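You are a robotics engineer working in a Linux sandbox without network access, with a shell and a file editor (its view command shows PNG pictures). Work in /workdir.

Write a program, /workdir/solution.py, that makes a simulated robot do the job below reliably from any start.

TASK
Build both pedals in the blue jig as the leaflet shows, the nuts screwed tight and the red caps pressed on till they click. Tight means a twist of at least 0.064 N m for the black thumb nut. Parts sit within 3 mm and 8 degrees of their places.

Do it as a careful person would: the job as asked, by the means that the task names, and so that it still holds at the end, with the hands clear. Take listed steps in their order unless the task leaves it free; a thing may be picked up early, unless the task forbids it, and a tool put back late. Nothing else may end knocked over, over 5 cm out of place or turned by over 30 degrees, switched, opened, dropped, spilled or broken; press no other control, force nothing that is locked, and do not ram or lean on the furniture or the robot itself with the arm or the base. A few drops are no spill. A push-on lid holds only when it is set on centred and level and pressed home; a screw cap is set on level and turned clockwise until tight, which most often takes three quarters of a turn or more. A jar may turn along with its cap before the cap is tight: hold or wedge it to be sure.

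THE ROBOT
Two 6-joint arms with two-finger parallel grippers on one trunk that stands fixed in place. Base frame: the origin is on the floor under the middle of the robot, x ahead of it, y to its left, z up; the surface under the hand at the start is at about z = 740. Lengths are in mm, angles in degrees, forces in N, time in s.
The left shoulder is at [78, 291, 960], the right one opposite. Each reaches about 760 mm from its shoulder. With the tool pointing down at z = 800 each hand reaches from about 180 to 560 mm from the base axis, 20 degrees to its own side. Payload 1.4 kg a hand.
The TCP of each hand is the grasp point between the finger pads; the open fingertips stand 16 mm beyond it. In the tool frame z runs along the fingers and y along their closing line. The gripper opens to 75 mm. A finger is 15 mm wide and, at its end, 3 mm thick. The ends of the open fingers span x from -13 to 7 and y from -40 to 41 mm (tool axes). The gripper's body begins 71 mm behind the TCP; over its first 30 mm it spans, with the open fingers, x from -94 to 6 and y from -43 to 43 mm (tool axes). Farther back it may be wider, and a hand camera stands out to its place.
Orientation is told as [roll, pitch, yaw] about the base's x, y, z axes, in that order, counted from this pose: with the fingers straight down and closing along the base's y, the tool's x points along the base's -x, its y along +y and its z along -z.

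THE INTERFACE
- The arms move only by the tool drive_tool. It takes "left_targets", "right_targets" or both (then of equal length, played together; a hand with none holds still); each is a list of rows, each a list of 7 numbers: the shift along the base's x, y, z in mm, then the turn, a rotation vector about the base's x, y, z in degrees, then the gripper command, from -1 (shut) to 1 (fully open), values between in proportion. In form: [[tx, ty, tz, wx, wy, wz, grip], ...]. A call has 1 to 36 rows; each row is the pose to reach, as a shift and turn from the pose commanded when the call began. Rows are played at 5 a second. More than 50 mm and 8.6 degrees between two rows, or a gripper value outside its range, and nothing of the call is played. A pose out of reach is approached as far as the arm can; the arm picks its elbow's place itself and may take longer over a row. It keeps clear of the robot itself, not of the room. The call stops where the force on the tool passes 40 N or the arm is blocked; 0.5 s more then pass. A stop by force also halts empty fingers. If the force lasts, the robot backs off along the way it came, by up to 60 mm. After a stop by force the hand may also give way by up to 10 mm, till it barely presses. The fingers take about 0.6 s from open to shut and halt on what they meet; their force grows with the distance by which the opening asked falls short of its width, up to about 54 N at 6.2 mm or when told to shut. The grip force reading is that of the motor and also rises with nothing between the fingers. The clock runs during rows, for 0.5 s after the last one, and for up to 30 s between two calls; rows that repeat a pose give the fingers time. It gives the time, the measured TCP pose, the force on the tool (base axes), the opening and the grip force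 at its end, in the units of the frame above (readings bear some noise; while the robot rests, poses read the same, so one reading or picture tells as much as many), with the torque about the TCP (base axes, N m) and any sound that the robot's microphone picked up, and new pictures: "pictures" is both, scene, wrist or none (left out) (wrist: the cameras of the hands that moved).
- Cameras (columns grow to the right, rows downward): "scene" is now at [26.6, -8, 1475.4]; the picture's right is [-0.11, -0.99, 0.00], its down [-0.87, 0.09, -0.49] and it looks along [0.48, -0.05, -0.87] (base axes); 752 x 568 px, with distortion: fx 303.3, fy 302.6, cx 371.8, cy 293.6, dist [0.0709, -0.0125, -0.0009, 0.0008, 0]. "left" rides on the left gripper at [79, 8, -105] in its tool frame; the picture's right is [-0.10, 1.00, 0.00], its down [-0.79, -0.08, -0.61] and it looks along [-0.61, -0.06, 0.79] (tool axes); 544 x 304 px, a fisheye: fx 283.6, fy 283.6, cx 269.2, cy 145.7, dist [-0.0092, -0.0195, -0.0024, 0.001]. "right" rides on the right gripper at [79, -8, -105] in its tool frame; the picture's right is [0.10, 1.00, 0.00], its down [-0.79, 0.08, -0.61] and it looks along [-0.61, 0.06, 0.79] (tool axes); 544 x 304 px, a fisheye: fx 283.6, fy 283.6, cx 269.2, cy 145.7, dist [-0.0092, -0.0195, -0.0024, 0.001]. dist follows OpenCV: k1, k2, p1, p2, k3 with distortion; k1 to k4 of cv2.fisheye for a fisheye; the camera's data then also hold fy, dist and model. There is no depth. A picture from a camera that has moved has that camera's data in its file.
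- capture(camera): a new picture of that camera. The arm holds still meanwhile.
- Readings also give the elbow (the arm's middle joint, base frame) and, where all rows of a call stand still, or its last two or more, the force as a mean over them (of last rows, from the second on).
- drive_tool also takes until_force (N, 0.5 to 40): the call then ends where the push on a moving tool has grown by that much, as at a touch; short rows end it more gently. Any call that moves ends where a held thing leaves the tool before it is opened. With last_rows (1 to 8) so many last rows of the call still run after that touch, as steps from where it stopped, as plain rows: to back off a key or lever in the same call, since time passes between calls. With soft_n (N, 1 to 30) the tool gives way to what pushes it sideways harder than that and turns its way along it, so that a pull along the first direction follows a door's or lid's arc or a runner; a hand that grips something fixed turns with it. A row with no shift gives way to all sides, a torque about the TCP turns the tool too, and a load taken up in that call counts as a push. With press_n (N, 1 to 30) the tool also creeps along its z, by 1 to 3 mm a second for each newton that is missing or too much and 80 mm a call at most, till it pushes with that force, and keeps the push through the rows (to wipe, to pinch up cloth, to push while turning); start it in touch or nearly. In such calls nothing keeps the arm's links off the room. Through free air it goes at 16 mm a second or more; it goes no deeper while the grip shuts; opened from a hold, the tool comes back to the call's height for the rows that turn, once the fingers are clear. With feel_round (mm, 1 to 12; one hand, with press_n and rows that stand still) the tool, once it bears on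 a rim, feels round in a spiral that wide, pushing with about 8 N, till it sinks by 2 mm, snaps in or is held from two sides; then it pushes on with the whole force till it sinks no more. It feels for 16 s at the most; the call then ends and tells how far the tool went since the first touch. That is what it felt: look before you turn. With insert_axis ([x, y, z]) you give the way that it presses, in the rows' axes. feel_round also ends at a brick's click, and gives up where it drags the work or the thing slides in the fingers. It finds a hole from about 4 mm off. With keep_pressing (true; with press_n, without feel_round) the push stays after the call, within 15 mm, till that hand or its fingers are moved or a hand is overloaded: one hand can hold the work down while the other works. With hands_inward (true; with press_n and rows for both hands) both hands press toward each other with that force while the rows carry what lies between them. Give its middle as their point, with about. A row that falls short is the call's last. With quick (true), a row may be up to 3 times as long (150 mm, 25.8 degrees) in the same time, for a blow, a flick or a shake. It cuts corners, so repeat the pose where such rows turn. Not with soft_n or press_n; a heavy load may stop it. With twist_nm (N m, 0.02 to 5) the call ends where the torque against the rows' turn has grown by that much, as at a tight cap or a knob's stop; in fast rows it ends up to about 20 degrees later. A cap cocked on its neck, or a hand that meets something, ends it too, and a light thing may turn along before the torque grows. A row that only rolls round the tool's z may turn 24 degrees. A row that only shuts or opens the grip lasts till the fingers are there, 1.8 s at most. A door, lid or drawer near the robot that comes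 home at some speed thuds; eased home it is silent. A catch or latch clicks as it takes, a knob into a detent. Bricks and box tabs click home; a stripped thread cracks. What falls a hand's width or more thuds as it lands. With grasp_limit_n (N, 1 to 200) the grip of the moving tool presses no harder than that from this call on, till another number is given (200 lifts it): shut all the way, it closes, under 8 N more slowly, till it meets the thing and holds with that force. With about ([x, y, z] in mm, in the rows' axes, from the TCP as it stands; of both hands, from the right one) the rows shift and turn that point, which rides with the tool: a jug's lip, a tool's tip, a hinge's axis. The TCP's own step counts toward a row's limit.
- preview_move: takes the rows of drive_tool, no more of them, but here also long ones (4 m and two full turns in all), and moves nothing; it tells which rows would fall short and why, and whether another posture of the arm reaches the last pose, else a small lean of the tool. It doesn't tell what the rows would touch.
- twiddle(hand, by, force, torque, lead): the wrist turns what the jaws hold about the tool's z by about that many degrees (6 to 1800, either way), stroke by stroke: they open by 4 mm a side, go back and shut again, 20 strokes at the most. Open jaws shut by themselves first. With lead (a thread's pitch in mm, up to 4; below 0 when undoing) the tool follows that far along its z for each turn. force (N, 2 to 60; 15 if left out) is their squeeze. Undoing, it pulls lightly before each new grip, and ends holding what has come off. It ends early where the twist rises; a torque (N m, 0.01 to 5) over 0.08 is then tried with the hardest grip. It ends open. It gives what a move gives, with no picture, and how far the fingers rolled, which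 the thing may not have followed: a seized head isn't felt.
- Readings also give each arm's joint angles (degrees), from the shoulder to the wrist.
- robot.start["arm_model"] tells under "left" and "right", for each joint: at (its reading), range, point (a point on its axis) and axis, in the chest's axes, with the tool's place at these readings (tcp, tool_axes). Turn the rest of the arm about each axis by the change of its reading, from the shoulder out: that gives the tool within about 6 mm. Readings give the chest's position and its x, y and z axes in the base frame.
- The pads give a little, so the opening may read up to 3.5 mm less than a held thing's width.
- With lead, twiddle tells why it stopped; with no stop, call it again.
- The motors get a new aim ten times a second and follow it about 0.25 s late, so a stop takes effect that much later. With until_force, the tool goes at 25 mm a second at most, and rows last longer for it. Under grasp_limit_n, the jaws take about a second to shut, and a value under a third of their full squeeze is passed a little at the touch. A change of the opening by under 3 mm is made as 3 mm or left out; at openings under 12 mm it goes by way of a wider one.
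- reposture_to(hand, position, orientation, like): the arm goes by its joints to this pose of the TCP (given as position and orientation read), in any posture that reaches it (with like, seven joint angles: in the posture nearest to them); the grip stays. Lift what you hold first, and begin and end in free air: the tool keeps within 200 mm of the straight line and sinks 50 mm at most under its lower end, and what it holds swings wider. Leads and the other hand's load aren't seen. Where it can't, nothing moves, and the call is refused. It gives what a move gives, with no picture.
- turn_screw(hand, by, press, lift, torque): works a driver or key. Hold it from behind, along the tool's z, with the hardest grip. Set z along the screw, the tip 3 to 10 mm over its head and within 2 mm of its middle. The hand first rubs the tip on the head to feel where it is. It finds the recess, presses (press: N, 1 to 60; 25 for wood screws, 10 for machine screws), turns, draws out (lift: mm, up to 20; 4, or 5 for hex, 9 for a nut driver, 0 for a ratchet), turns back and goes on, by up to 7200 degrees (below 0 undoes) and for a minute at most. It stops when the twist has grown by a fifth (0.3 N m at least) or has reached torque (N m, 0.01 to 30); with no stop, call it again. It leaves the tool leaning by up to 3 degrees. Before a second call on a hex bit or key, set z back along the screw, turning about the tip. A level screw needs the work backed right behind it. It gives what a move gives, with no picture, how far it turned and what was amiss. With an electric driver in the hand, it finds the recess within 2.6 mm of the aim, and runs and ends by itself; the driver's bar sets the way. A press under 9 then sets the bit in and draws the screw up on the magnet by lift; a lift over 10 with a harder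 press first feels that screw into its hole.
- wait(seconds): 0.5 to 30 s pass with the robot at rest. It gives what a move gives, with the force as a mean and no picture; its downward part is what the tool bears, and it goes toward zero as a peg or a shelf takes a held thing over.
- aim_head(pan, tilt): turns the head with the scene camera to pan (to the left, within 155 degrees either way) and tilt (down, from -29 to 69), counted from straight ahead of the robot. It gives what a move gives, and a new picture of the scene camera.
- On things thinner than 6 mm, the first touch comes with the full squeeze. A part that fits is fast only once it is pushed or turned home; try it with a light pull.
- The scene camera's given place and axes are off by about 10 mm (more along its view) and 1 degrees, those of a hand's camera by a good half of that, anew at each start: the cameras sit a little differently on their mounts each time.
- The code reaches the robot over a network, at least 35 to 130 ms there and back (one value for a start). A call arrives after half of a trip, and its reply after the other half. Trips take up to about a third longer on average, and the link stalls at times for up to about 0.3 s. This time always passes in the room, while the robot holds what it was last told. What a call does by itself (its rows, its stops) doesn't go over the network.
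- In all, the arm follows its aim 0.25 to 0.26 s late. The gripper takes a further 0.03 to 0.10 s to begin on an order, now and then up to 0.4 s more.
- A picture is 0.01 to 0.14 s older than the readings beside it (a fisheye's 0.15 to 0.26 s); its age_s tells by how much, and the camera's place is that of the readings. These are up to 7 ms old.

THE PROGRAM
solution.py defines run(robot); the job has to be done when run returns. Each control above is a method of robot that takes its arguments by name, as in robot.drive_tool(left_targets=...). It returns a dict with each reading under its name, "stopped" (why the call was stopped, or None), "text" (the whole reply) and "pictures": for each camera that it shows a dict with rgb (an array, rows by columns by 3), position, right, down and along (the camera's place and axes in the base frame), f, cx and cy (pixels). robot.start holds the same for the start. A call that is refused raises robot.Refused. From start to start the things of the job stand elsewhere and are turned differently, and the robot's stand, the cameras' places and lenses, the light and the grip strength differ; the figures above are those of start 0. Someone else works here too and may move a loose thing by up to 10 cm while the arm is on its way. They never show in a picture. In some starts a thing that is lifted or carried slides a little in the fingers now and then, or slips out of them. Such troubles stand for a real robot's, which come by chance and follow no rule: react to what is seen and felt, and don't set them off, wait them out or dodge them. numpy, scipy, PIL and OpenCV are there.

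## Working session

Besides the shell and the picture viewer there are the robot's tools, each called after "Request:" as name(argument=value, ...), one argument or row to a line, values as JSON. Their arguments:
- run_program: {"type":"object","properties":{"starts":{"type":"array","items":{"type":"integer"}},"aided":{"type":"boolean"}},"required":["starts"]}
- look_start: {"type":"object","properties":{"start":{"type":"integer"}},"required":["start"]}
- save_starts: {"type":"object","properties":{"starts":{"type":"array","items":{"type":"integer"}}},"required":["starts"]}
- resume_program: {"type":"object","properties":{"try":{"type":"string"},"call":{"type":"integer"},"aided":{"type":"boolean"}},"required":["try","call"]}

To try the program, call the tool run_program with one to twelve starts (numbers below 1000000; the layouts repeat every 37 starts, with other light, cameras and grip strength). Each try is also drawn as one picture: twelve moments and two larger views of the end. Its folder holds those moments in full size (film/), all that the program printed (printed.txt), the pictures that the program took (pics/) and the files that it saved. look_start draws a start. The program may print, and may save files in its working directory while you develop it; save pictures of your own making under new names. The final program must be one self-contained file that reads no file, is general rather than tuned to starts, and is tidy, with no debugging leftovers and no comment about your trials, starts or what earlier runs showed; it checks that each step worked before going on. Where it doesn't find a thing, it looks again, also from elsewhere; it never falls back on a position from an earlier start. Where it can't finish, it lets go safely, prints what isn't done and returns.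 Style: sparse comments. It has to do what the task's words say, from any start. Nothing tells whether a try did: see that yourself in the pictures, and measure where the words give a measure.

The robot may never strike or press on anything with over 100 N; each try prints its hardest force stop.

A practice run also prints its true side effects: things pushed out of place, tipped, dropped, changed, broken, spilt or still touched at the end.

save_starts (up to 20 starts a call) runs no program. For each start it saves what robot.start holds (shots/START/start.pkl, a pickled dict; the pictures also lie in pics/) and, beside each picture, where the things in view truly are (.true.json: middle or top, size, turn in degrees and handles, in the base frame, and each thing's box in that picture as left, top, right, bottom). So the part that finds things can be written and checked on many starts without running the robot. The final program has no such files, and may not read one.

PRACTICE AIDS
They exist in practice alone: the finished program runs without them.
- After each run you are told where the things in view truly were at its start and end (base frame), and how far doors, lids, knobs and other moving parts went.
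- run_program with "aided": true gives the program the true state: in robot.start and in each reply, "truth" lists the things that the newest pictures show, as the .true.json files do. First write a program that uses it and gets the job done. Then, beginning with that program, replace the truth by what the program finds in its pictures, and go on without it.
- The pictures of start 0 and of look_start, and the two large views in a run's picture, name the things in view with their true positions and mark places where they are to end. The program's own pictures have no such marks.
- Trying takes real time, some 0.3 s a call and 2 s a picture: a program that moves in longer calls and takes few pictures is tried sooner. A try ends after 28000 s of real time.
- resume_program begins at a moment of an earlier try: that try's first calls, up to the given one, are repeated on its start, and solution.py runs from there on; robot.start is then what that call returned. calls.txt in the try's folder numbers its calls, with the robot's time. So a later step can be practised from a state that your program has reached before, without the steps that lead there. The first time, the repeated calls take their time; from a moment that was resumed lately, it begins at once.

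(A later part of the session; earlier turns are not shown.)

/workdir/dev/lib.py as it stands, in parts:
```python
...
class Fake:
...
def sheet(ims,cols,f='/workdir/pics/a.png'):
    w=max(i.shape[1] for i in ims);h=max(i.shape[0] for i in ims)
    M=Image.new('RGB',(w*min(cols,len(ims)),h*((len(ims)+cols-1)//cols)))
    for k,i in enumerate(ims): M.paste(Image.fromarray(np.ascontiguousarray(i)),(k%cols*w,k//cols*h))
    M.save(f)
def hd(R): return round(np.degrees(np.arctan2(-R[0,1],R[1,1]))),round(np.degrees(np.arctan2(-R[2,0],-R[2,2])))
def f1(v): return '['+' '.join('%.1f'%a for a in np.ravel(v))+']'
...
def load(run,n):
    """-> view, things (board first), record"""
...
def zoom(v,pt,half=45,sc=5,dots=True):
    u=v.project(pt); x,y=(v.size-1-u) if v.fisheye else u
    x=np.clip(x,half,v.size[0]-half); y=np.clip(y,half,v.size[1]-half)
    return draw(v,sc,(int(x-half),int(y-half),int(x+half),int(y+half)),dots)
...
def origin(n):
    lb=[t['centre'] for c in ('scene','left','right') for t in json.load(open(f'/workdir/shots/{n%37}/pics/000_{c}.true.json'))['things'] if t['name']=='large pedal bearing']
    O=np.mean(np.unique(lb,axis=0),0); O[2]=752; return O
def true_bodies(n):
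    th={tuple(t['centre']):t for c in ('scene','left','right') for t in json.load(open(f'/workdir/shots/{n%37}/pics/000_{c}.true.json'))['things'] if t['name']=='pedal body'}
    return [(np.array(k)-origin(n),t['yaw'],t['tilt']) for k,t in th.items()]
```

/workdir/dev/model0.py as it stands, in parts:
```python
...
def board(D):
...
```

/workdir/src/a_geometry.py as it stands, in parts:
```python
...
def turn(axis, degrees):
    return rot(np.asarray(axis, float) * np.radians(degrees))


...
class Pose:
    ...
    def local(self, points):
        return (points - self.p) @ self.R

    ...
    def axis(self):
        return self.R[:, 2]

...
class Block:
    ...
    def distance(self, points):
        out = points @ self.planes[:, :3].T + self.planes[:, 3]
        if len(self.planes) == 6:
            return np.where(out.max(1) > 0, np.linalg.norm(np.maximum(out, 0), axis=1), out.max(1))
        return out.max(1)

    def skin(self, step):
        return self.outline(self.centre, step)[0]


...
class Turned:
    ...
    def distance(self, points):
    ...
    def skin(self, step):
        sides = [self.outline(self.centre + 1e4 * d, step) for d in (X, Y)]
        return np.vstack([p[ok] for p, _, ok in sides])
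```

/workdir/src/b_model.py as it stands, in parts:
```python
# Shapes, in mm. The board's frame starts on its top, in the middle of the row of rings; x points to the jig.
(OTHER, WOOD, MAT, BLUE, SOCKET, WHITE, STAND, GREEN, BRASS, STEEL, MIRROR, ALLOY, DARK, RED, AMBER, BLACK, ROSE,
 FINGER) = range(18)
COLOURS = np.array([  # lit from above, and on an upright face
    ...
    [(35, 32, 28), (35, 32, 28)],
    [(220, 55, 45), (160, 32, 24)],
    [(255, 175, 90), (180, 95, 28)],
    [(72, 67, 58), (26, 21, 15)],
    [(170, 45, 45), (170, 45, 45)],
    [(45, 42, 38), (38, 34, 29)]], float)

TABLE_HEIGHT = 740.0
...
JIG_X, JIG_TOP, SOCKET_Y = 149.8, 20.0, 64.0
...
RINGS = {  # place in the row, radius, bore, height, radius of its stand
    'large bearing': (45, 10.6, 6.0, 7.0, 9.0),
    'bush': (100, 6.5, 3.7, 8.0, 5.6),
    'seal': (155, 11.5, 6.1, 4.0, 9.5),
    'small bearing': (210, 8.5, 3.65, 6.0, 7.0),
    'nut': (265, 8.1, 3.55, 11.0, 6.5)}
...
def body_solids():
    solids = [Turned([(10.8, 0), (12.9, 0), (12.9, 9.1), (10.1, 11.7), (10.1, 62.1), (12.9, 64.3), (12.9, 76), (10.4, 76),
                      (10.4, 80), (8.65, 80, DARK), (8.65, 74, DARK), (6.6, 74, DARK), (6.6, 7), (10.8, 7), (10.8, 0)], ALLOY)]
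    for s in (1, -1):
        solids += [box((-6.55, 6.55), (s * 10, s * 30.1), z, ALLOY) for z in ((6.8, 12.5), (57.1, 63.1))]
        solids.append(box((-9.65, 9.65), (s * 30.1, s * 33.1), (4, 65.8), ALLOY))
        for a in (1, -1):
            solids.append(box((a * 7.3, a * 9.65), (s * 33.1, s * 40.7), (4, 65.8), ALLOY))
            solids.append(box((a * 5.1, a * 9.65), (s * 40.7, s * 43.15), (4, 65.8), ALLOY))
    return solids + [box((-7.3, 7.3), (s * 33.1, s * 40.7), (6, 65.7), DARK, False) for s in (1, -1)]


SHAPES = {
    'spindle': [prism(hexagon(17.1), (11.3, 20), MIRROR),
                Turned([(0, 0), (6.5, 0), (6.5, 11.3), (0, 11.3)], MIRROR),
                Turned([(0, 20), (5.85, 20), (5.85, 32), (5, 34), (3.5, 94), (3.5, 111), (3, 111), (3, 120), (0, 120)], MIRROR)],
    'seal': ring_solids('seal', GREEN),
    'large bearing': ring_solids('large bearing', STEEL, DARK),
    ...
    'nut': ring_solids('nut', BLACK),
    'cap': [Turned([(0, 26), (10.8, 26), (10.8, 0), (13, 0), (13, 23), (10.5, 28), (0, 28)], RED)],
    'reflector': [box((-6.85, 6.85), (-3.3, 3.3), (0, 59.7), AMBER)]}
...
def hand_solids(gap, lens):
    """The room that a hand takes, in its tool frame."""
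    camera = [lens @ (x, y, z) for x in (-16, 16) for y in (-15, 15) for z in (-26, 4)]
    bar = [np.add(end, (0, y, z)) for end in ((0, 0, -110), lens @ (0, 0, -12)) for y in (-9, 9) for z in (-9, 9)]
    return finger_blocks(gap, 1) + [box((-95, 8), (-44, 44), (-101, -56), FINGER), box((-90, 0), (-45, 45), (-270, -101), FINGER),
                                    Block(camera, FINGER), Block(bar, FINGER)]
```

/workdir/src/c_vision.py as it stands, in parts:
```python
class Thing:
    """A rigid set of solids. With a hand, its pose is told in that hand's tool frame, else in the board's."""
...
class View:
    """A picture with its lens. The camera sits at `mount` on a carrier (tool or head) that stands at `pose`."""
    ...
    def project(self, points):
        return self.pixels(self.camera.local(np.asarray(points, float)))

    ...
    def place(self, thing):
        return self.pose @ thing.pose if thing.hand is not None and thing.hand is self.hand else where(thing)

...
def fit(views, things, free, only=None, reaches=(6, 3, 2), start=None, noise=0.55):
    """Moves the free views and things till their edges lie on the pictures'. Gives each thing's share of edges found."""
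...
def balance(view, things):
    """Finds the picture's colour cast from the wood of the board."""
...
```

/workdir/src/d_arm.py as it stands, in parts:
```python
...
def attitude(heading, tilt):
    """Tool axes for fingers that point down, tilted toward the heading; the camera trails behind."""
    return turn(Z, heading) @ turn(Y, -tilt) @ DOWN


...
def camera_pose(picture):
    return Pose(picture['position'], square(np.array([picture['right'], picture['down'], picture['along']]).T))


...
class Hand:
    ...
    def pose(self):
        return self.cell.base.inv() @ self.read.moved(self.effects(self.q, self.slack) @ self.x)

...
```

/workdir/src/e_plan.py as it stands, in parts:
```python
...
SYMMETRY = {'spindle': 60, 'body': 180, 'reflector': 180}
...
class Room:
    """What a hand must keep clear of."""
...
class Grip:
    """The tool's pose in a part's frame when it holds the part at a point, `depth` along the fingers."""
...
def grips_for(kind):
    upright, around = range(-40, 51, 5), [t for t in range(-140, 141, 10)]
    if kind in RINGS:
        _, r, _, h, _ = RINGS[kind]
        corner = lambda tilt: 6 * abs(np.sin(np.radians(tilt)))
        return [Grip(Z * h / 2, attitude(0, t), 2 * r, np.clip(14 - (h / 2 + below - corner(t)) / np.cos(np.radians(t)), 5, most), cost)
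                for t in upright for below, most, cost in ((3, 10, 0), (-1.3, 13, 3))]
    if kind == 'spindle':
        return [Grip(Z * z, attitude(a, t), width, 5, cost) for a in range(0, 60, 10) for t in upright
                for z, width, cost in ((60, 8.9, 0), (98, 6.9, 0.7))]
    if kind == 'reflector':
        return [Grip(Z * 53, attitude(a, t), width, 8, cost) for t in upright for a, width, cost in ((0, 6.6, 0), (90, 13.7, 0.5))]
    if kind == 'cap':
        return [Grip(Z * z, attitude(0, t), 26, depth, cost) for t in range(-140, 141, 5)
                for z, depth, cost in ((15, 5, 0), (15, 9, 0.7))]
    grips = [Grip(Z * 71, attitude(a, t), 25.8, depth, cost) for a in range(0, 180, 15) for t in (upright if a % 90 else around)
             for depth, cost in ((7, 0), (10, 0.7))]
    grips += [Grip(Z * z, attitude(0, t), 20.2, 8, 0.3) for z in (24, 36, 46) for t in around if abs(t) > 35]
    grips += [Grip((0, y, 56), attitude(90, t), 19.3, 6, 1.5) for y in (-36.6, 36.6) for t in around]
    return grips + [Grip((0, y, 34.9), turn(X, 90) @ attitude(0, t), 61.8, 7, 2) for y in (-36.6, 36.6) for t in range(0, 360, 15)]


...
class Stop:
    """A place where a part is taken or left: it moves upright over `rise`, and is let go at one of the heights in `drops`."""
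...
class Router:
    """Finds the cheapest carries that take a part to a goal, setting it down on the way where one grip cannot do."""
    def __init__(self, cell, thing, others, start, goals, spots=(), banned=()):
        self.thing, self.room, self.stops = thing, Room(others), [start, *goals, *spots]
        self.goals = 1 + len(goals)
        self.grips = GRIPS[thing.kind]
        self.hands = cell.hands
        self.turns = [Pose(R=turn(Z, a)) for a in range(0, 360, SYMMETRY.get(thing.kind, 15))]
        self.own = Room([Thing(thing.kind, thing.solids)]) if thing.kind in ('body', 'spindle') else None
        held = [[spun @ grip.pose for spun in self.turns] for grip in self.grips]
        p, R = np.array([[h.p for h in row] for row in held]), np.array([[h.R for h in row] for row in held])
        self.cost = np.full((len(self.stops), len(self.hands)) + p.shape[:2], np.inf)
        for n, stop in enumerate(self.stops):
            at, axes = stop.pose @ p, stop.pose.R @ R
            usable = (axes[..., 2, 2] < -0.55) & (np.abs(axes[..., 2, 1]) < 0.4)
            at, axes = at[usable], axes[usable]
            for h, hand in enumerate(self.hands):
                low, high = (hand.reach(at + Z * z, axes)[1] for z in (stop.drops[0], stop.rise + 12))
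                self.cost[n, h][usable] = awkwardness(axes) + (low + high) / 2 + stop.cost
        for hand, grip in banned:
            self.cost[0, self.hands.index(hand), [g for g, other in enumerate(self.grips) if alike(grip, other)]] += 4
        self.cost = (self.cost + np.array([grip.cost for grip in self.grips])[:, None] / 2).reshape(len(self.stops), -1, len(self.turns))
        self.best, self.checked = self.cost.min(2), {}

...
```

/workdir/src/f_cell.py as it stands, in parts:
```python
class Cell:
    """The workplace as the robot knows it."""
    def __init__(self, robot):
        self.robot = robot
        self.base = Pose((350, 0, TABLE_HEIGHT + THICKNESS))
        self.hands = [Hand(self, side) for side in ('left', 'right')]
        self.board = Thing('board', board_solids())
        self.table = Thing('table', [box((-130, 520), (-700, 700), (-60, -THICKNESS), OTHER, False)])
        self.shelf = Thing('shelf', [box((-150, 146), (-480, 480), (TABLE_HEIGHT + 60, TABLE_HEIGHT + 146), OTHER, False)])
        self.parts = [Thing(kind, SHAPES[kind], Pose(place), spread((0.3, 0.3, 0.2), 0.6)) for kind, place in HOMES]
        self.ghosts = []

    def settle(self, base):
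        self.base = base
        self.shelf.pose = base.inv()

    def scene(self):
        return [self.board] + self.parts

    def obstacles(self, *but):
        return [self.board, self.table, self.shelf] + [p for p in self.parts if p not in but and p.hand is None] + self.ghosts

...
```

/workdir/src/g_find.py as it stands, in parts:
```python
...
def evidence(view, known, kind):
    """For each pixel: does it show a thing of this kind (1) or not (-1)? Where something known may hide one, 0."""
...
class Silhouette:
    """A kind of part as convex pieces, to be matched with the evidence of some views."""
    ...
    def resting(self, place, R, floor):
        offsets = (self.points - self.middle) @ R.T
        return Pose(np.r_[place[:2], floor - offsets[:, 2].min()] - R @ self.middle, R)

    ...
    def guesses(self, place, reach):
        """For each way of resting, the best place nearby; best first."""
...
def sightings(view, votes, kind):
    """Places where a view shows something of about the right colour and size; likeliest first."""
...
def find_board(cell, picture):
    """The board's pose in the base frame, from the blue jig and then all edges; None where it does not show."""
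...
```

View /workdir/pics/a.png

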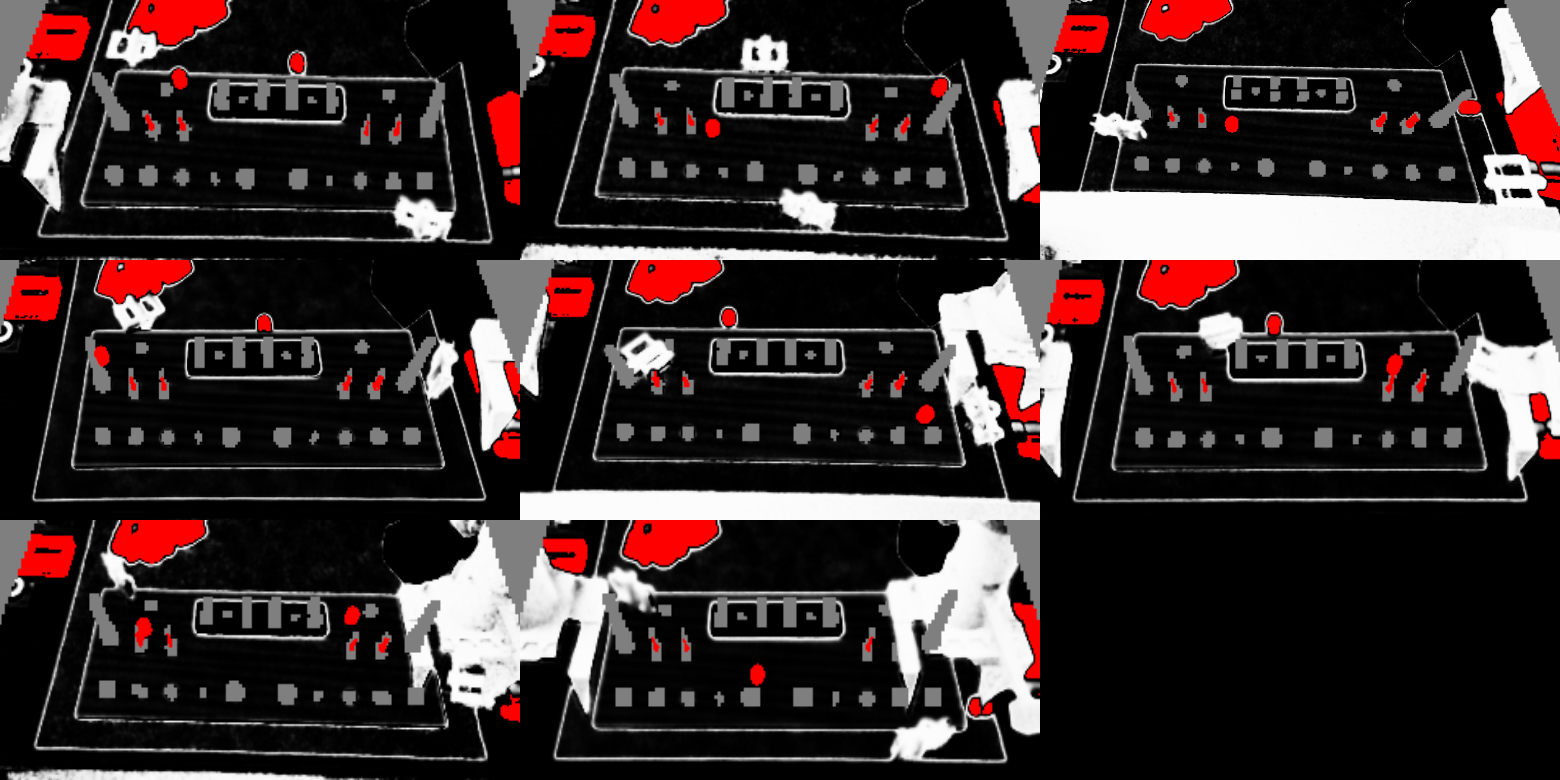

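```bash
cd /workdir && export OMP_NUM_THREADS=1 && cat > t1.py <<'EOF'
exec(open('dev/lib.py').read())
ims=[]
for n in (142,143,144,146,148,153,162,177):
    v,T,r=load(16,n)
    cap=[t for t in T if t.kind=='cap'][0]; cap.rest=cap.pose
    balance(v,T); fit([v],T,[cap],only=[cap],reaches=(3,2))
    ims.append(zoom(v,v.place(cap)@(0,0,14),42,4.5)); print(n,cap.found,f1(v.place(cap).p),f1(cap.pose.axis*57))
    e=v.edges
    for zz in np.unique(np.round(e.local[:,2])):
        pass
sheet(ims,4)
EOF
python3 t1.py
```

```text
142 0.6875 [163.6 299.6 -0.6] [1.6 0.2 57.0]
143 0.5182866826570828 [163.6 301.1 -0.5] [1.4 -1.6 57.0]
144 0.753931884720105 [164.5 300.0 -0.9] [0.9 1.0 57.0]
146 0.16513136741996423 [165.3 299.3 -0.1] [-0.0 0.4 57.0]
148 0.3180610527936376 [165.5 299.0 22.0] [-32.0 0.5 -47.2]
153 0.3075830143335071 [150.1 -62.9 107.6] [-32.4 0.4 -46.9]
162 0.5446977814518413 [150.0 -63.6 102.6] [2.0 -1.5 56.9]
177 0.77740297147159 [150.1 -63.5 101.6] [2.2 0.7 57.0]
```

View /workdir/pics/a.png

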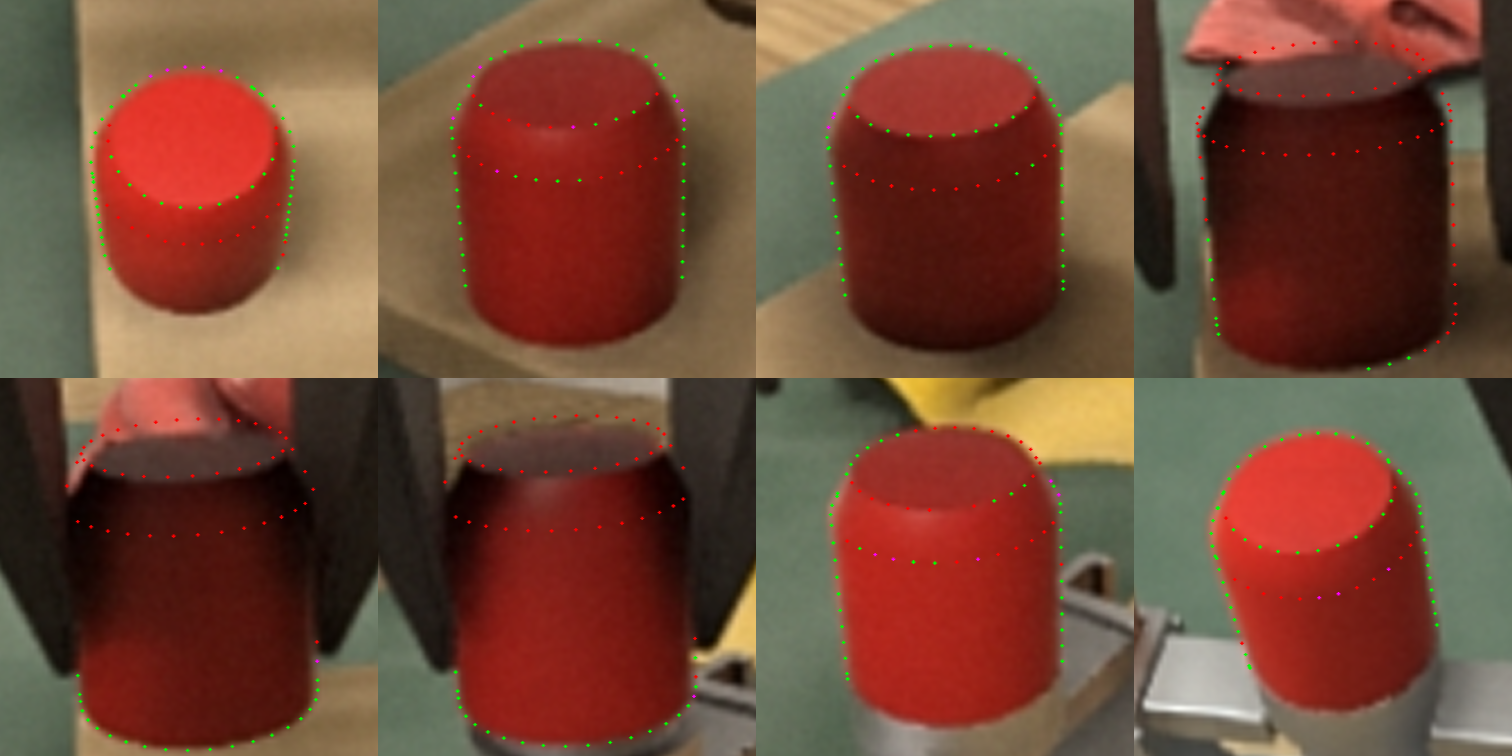

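```bash
cd /workdir && export OMP_NUM_THREADS=1 && python3 - <<'EOF'
s=open('src/b_model.py').read()
s=s.replace("""AMBER, BLACK, ROSE,
 FINGER) = range(18)""","""AMBER, BLACK, ROSE,
 MAROON, FINGER) = range(19)""")
s=s.replace("[(220, 55, 45), (160, 32, 24)],","[(190, 44, 36), (155, 33, 26)],")
s=s.replace("    [(170, 45, 45), (170, 45, 45)],\n","    [(170, 45, 45), (170, 45, 45)],\n    [(55, 10, 8), (55, 10, 8)],\n")
s=s.replace("[(0, 26), (10.8, 26), (10.8, 0), (13, 0), (13, 23), (10.5, 28), (0, 28)]","[(0, 25, MAROON), (10.8, 25, MAROON), (10.8, 0), (13, 0), (13, 22), (10, 27), (0, 27)]")
s=s.replace("(s * 33.1, s * 40.7), (6, 65.7), DARK, False)","(s * 33.1, s * 40.7), (14, 65.7), DARK, False)")
open('src/b_model.py','w').write(s)
s=open('src/f_cell.py').read()
s=s.replace("TABLE_HEIGHT + 146), OTHER, False)","TABLE_HEIGHT + 146), FINGER, False)")
open('src/f_cell.py','w').write(s)
s=open('src/e_plan.py').read()
s=s.replace("upright, around = range(-40, 51, 5), [t for t in range(-140, 141, 10)]","upright, around = range(-55, 56, 5), range(-140, 141, 10)")
s=s.replace("""        self.own = Room""","""        if thing.kind in RINGS or thing.kind == 'reflector':
            self.turns += [spun @ Pose(Z * thing.skin[:, 2].max(), turn(X, 180)) for spun in self.turns]
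        self.own = Room""")
s=s.replace("Grip(Z * z, attitude(0, t), 26, depth, cost) for t in range(-140, 141, 5)\n                for z, depth, cost in ((15, 5, 0), (15, 9, 0.7))","Grip(Z * z, attitude(0, t), 26, depth, cost) for t in range(-140, 141, 5)\n                for z, depth, cost in ((15, 5, 0), (15, 9, 0.7))")
open('src/e_plan.py','w').write(s)
EOF
cat > t2.py <<'EOF'
exec(open('dev/lib.py').read())
SPOTS=[(x,s*y) for x,y in ((50,0),(55,70),(55,125),(45,190),(45,250),(150,165),(175,265)) for s in (1,-1) if y or s>0]
def spots(c,th,room):
    sh=Silhouette(th.kind,[],[]); out=[]
    for place in SPOTS:
        for rest,yaws,cost in ((ON_END,range(0,SYMMETRY.get(th.kind,1),30),0),(ON_BACK,range(0,360,30),1)):
            for yaw in yaws:
                pose=sh.resting(np.array(place),turn(Z,yaw)@rest,0)
                local=pose.local(room.points[room.points[:,2]>1])
                local=local[np.linalg.norm(local-sh.middle,axis=1)<sh.radius+12]
                if not len(local) or min(s.distance(local).min() for s in th.solids)>10: out.append(Stop(pose,10,(0,),cost))
    return out
def show(legs): return ' > '.join('%s %s%s g%s%s'%(l.hand.side[0],hd((l.source@l.grip.pose).R),hd((l.target@l.grip.pose).R),f1(l.grip.point[1:]),f1(l.target.p[:2]) if l is not legs[-1] else '') for l in legs)+(' cost %.1f'%legs[0].cost if legs else 'NONE')
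for n in map(int,sys.argv[1:]):
    c=Cell(Fake(n)); c.settle(Pose(origin(n)))
    for p in c.parts:
        if p.kind=='spindle': p.pose=Pose((JIG_X,64*np.sign(p.pose.p[1]),4))
    for (p,yaw,tilt) in true_bodies(n):
        if tilt<20 and p[0]<200: continue
        for flip in ((0,180) if tilt>20 else (0,)):
            R=turn(Z,yaw+90+flip)@turn(Y,tilt if tilt>20 else 0)
            if n==15 and p[1]>0: R=turn(Z,yaw+flip+90)@turn(X,90); p=np.array((216,143,31.))
            th=Thing('body',SHAPES['body'],Pose(p-R@(0,0,40),R))
            t0=time.time(); room=Room(c.obstacles())
            goal=[Stop(Pose((JIG_X,64*s,28)),100) for s in (1,-1)]
            legs=Router(c,th,c.obstacles(),Stop(th.pose,15),goal,spots(c,th,room)).legs(3)
            print(n,f1(p),tilt,'axis',f1(R[:2,2]),show(legs),'%.0fs'%(time.time()-t0),flush=True)
EOF
(python3 t2.py 2 3 6 7 8 9 10 11 5 12 19 22 27 > o1.txt &  python3 t2.py 14 15 16 17 23 25 33 24 29 32 35 > o2.txt; wait); cat o1.txt o2.txt
```

```text
2 [279.0 295.0 2.0] 89 axis [1.0 0.0] NONE 1s
2 [279.0 295.0 2.0] 89 axis [-1.0 0.0] NONE 0s
3 [264.0 35.0 1.0] 90 axis [1.0 -0.0] NONE 0s
3 [264.0 35.0 1.0] 90 axis [-1.0 0.0] NONE 0s
6 [260.0 322.0 1.0] 90 axis [-0.8 -0.5] l (33, 40)(90, -50) g[0.0 36.0][175.0 265.0] > l (45, 20)(-45, 20) g[0.0 71.0] cost 7.4 0s
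6 [260.0 322.0 1.0] 90 axis [0.8 0.5] l (33, 10)(-120, 10) g[0.0 24.0][70.0 34.6] > r (60, 40)(-90, -50) g[0.0 36.0][175.0 -265.0] > r (-45, 15)(45, 15) g[0.0 71.0] cost 12.6 1s
7 [-9.0 -375.0 12.0] 74 axis [-0.0 -1.0] r (-91, -34)(0, 40) g[0.0 71.0] cost 2.7 0s
7 [-9.0 -375.0 12.0] 74 axis [0.0 1.0] r (89, -34)(0, 40) g[0.0 71.0] cost 3.3 0s
8 [264.0 228.0 4.0] 95 axis [-0.8 -0.5] l (32, 45)(-150, -50) g[0.0 36.0][55.0 70.0] > r (75, 25)(45, 25) g[0.0 71.0] cost 9.8 0s
8 [264.0 228.0 4.0] 95 axis [0.8 0.5] NONE 1s
9 [265.0 190.0 4.0] 95 axis [0.8 -0.6] l (-38, 35)(-60, 40) g[0.0 36.0][30.0 34.6] > r (120, 50)(150, -40) g[0.0 71.0][50.0 0.0] > l (-75, 30)(-45, 30) g[0.0 71.0] cost 17.3 1s
9 [265.0 190.0 4.0] 95 axis [-0.8 0.6] l (-38, 45)(-150, -50) g[0.0 36.0][50.0 0.0] > l (-15, 30)(-45, 30) g[0.0 71.0] cost 9.9 0s
10 [142.0 249.0 20.0] 81 axis [-0.8 0.6] l (-39, 31)(90, -50) g[0.0 36.0][175.0 265.0] > l (45, 20)(-45, 20) g[0.0 71.0] cost 6.6 0s
10 [142.0 249.0 20.0] 81 axis [0.8 -0.6] l (-39, 9)(-150, 0) g[0.0 71.0][84.6 20.0] > r (30, 40)(-90, -50) g[0.0 36.0][175.0 -265.0] > r (-45, 15)(45, 15) g[0.0 71.0] cost 12.4 1s
11 [281.0 20.0 1.0] 90 axis [-1.0 0.1] NONE 0s
11 [281.0 20.0 1.0] 90 axis [1.0 -0.1] NONE 0s
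5 [240.0 -30.0 28.0] 0 axis [0.0 0.0] r (50, 15)(45, 15) g[0.0 71.0] cost 0.1 0s
12 [243.0 -161.0 28.0] 0 axis [0.0 0.0] r (31, 25)(45, 25) g[0.0 71.0] cost 0.6 0s
19 [215.0 150.0 40.0] 0 axis [0.0 0.0] l (-45, 30)(-45, 30) g[0.0 71.0] cost 1.2 0s
22 [206.0 274.0 40.0] 0 axis [0.0 0.0] l (-58, 40)(0, 40) g[0.0 71.0] cost 4.8 0s
27 [242.0 212.0 28.0] 0 axis [0.0 0.0] l (-32, 30)(-45, 30) g[0.0 71.0] cost 1.2 0s
14 [266.0 273.0 5.0] 96 axis [-0.9 -0.5] l (31, 46)(90, -50) g[0.0 36.0][175.0 265.0] > l (45, 25)(-45, 25) g[0.0 71.0] cost 8.3 0s
14 [266.0 273.0 5.0] 96 axis [0.9 0.5] l (31, 24)(-120, 30) g[0.0 36.0][70.0 34.6] > r (60, 40)(-90, -50) g[0.0 36.0][175.0 -265.0] > r (-45, 20)(45, 20) g[0.0 71.0] cost 14.2 1s
14 [243.0 -206.0 31.0] 9 axis [0.0 0.0] r (-6, 20)(45, 20) g[0.0 71.0] cost 0.3 0s
15 [216.0 143.0 31.0] 90 axis [-1.0 -0.3] l (18, 40)(-150, -50) g[0.0 71.0][50.0 0.0] > r (-15, 35)(45, 35) g[0.0 71.0] cost 9.8 0s
15 [216.0 143.0 31.0] 90 axis [1.0 0.3] NONE 0s
15 [146.0 -359.0 4.0] 95 axis [0.5 0.9] r (63, 15)(120, 20) g[0.0 24.0][70.0 -34.6] > l (-60, 40)(-150, -50) g[0.0 36.0][50.0 0.0] > r (75, 35)(45, 35) g[0.0 71.0] cost 17.8 1s
15 [146.0 -359.0 4.0] 95 axis [-0.5 -0.9] r (63, 45)(150, -50) g[0.0 36.0][50.0 0.0] > r (15, 35)(45, 35) g[0.0 71.0] cost 11.9 1s
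16 [216.0 274.0 40.0] 0 axis [0.0 0.0] l (-54, 40)(0, 40) g[0.0 71.0] cost 2.7 0s
16 [34.0 -373.0 12.0] 74 axis [-0.2 -0.9] r (-102, -34)(0, 40) g[0.0 71.0] cost 2.7 0s
16 [34.0 -373.0 12.0] 74 axis [0.2 0.9] r (78, -24)(0, 50) g[0.0 71.0] cost 3.4 0s
17 [270.0 -172.0 4.0] 94 axis [-0.8 -0.6] r (35, 44)(-120, -50) g[0.0 36.0][175.0 -265.0] > r (-75, 15)(45, 15) g[0.0 71.0] cost 7.6 0s
17 [270.0 -172.0 4.0] 94 axis [0.8 0.6] r (35, 6)(120, 10) g[0.0 24.0][70.0 -34.6] > l (-60, 40)(90, -50) g[0.0 36.0][175.0 265.0] > l (45, 20)(-45, 20) g[0.0 71.0] cost 13.0 1s
23 [270.0 89.0 1.0] 90 axis [-0.9 0.3] r (-20, 40)(-120, -50) g[0.0 36.0][175.0 -265.0] > r (-75, 15)(45, 15) g[0.0 71.0] cost 8.3 1s
23 [270.0 89.0 1.0] 90 axis [0.9 -0.3] l (-20, 30)(-120, 30) g[0.0 36.0][70.0 34.6] > r (60, 40)(-120, -50) g[0.0 36.0][175.0 -265.0] > r (-75, 15)(45, 15) g[0.0 71.0] cost 14.0 1s
25 [238.0 183.0 31.0] 9 axis [0.0 0.0] l (16, 40)(-45, 40) g[0.0 71.0] cost 3.2 0s
25 [270.0 -167.0 1.0] 90 axis [1.0 0.1] NONE 0s
25 [270.0 -167.0 1.0] 90 axis [-1.0 -0.1] NONE 0s
33 [263.0 -164.0 4.0] 95 axis [0.7 0.7] NONE 1s
33 [263.0 -164.0 4.0] 95 axis [-0.7 -0.7] NONE 0s
24 [241.0 227.0 31.0] 9 axis [0.0 0.0] l (40, 35)(-60, 35) g[0.0 71.0] cost 1.9 0s
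29 [217.0 250.0 40.0] 0 axis [0.0 0.0] l (1, 30)(-45, 30) g[0.0 71.0] cost 1.2 0s
32 [216.0 273.0 40.0] 0 axis [0.0 0.0] l (-31, 40)(-30, 40) g[0.0 71.0][50.0 0.0] > r (-30, 30)(0, 30) g[0.0 71.0] cost 7.1 0s
35 [211.0 224.0 40.0] 0 axis [0.0 0.0] l (-11, 30)(0, 30) g[0.0 71.0] cost 1.1 0s
```

```bash
cd /workdir && export OMP_NUM_THREADS=1 && cat > t1.py <<'EOF'
exec(open('dev/lib.py').read())
ims=[];CAPS={}
for n in range(37):
    F=Fake(n); c=Cell(F); pic=F.start['pictures']['scene']
    if n in (2,3,7,8,10,15,16,26): pic=pickle.load(open(f'runs/005_start{n}/snap_001_scene.pkl','rb'))['pic']
    base,v=find_board(c,pic)
    if base is None: print(n,'no board'); continue
    e=evidence(v,c.scene(),'cap'); sh=Silhouette('cap',[v],[e]); out=[]; O=origin(n)
    for a,p in sightings(v,e,'cap')[:3]:
        if a>.3 and abs(p[1])<400:
            sc,pose=sh.guesses(p,12)[0]; m=pose@sh.middle
            r=min(np.hypot(*(m+O-(60,s*300,0))[:2]) for s in(1,-1))
            out.append('%s%s r%.0f'%(f1(m[:2]),'up' if abs(pose.axis[2])>.9 else 'ly',r)); CAPS.setdefault(n,[]).append((m,pose.axis))
            if m[0]>205 or abs(m[1])>314:
                u=v.project(m).astype(int); im=cv2.resize(v.rgb[u[1]-14:u[1]+14,u[0]-14:u[0]+14],None,fx=5,fy=5,interpolation=cv2.INTER_CUBIC); cv2.putText(im,'%d r%.0f'%(n,r),(2,14),0,.5,(255,255,255)); ims.append(im)
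    print(n,f1((base.p-O)[:2]),'%.1f'%base.yaw,'%.2f'%c.board.found,*out)
pickle.dump(CAPS,open('dev/caps.pkl','wb'))
sheet(ims,8)
EOF
python3 t1.py
```

```text
0 [-23.6 -9.6] 0.0 0.64 [-77.0 -260.4]ly r196
1 no board
2 [5.1 -0.3] -0.1 0.81 [203.0 192.8]ly r576 [249.0 -33.2]ly r673
3 [2.2 -15.7] -1.6 0.84 [193.0 -310.0]up r516 [83.8 126.0]up r452
4 no board
5 [9.4 -1.1] 0.7 0.66 [309.0 275.6]ly r540 [-61.0 -276.4]up r169
6 no board
7 [0.7 -12.0] -1.5 0.94 [135.4 -348.0]ly r331 [81.4 108.0]up r368
8 [14.5 2.2] 0.4 0.87 [152.6 287.2]up r483 [235.4 -28.4]ly r591
9 [10.4 -6.2] -0.4 0.80 [127.0 194.8]ly r456 [90.2 -356.4]up r413
10 [5.9 5.5] -1.0 0.93 [245.8 99.2]up r519 [38.6 -263.2]up r261
11 [-15.1 -2.0] 0.6 0.81 [237.0 230.0]ly r561 [-87.0 -134.0]up r303
12 no board
13 [-14.0 -0.1] 0.3 0.72 [141.0 293.2]ly r363 [61.0 -66.0]up r384
14 [-10.4 5.6] 0.4 0.69 [15.4 -339.2]ly r294 [65.4 302.4]up r338
15 [-4.4 -15.7] 0.1 0.80 [239.0 40.0]ly r674 [140.6 -185.2]up r520
16 [10.4 -6.9] -1.2 0.81 [159.0 -172.8]up r492 [119.8 219.2]up r454
17 [-11.7 0.1] -0.9 0.76 [-73.0 -310.0]up r172 [189.8 173.6]up r458
18 [-0.8 -0.6] -0.5 0.56 [73.8 -330.0]up r361
19 [-5.0 -8.2] -0.5 0.69 [-55.8 -331.2]up r266 [50.6 52.0]up r434
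20 no board
21 no board
22 [-11.7 -4.2] 0.7 0.74 [33.8 -338.0]ly r411 [32.6 84.0]up r471
23 [-2.3 2.5] -0.1 0.70 [-48.6 -338.0]up r238 [369.0 145.6]ly r654 [331.4 206.8]ly r595
24 [-0.3 5.0] 0.3 0.63 [-78.6 -268.8]up r250 [40.6 314.8]up r365
25 [4.2 11.5] 1.4 0.69 [243.0 -44.0]ly r676 [239.0 77.6]ly r642
26 [11.3 -7.6] -0.3 0.79 [38.6 34.0]up r503
27 no board
28 no board
29 [-3.0 4.7] -0.1 0.77 [-67.0 -224.4]up r274
30 [18.9 -5.2] 0.3 0.81 [129.8 -218.4]ly r502 [39.0 132.4]up r477
31 [1.7 -0.1] 0.5 0.60 [-1.8 -335.6]ly r386 [43.0 144.0]up r475
32 [1.5 1.0] 0.6 0.75 [-58.6 -175.2]ly r313 [235.8 130.4]ly r675 [312.2 220.0]ly r714
33 no board
34 [-19.7 7.1] 0.5 0.54 [-72.6 -108.4]up r330
35 [12.0 1.1] 0.1 0.79 [231.0 90.0]up r569 [237.0 -184.0]ly r591
36 [6.0 7.1] 0.0 0.56 [41.4 -150.0]up r364
```

View /workdir/pics/a.png

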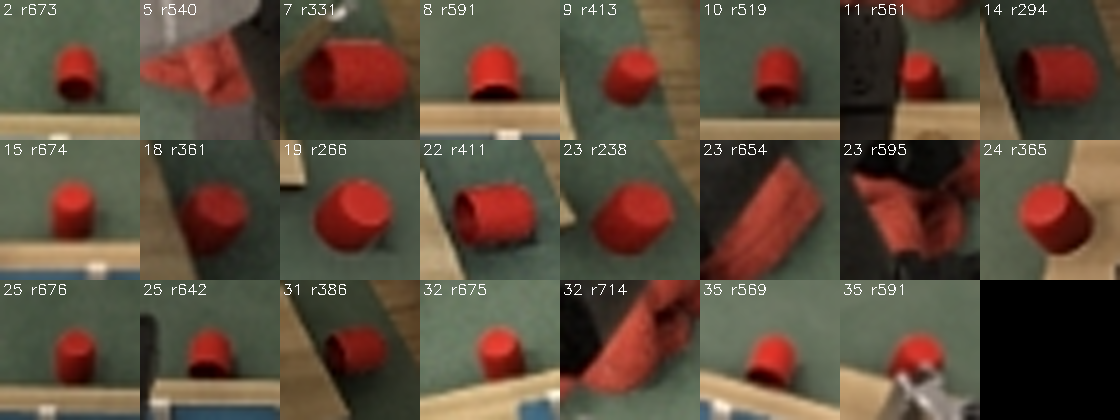

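```bash
cd /workdir && export OMP_NUM_THREADS=1 && cat > t1.py <<'EOF'
exec(open('dev/lib.py').read())
ims=[]
for f,crop in (('09_780s.png',None),('10_825s.png',None),('03_525s.png',None),('06_623s.png',None)):
    im=np.array(Image.open('runs/016_start0/film/'+f).convert('RGB')); print(im.shape)
    ims.append(cv2.resize(im[110:300,280:520],None,fx=3,fy=3,interpolation=cv2.INTER_CUBIC))
F=Fake(0); c=Cell(F); pic=F.start['pictures']['scene']; v=View(pic,camera_pose(pic))
im=cv2.resize(v.rgb,None,fx=3,fy=3,interpolation=cv2.INTER_CUBIC)
for h in c.hands:
    for b in hand_solids(75,h.lens)[-2:]:
        for e in b.ends:
            u=(v.project(h.read@e)+.5)*3; cv2.line(im,tuple(u[0].astype(int)),tuple(u[1].astype(int)),(255,255,0),1)
ims.append(im[130*3:340*3,130*3:370*3]); ims.append(im[130*3:340*3,340*3:580*3])
sheet(ims,3)
EOF
python3 t1.py
```

```text
(400, 640, 3)
(400, 640, 3)
(400, 640, 3)
(400, 640, 3)
```

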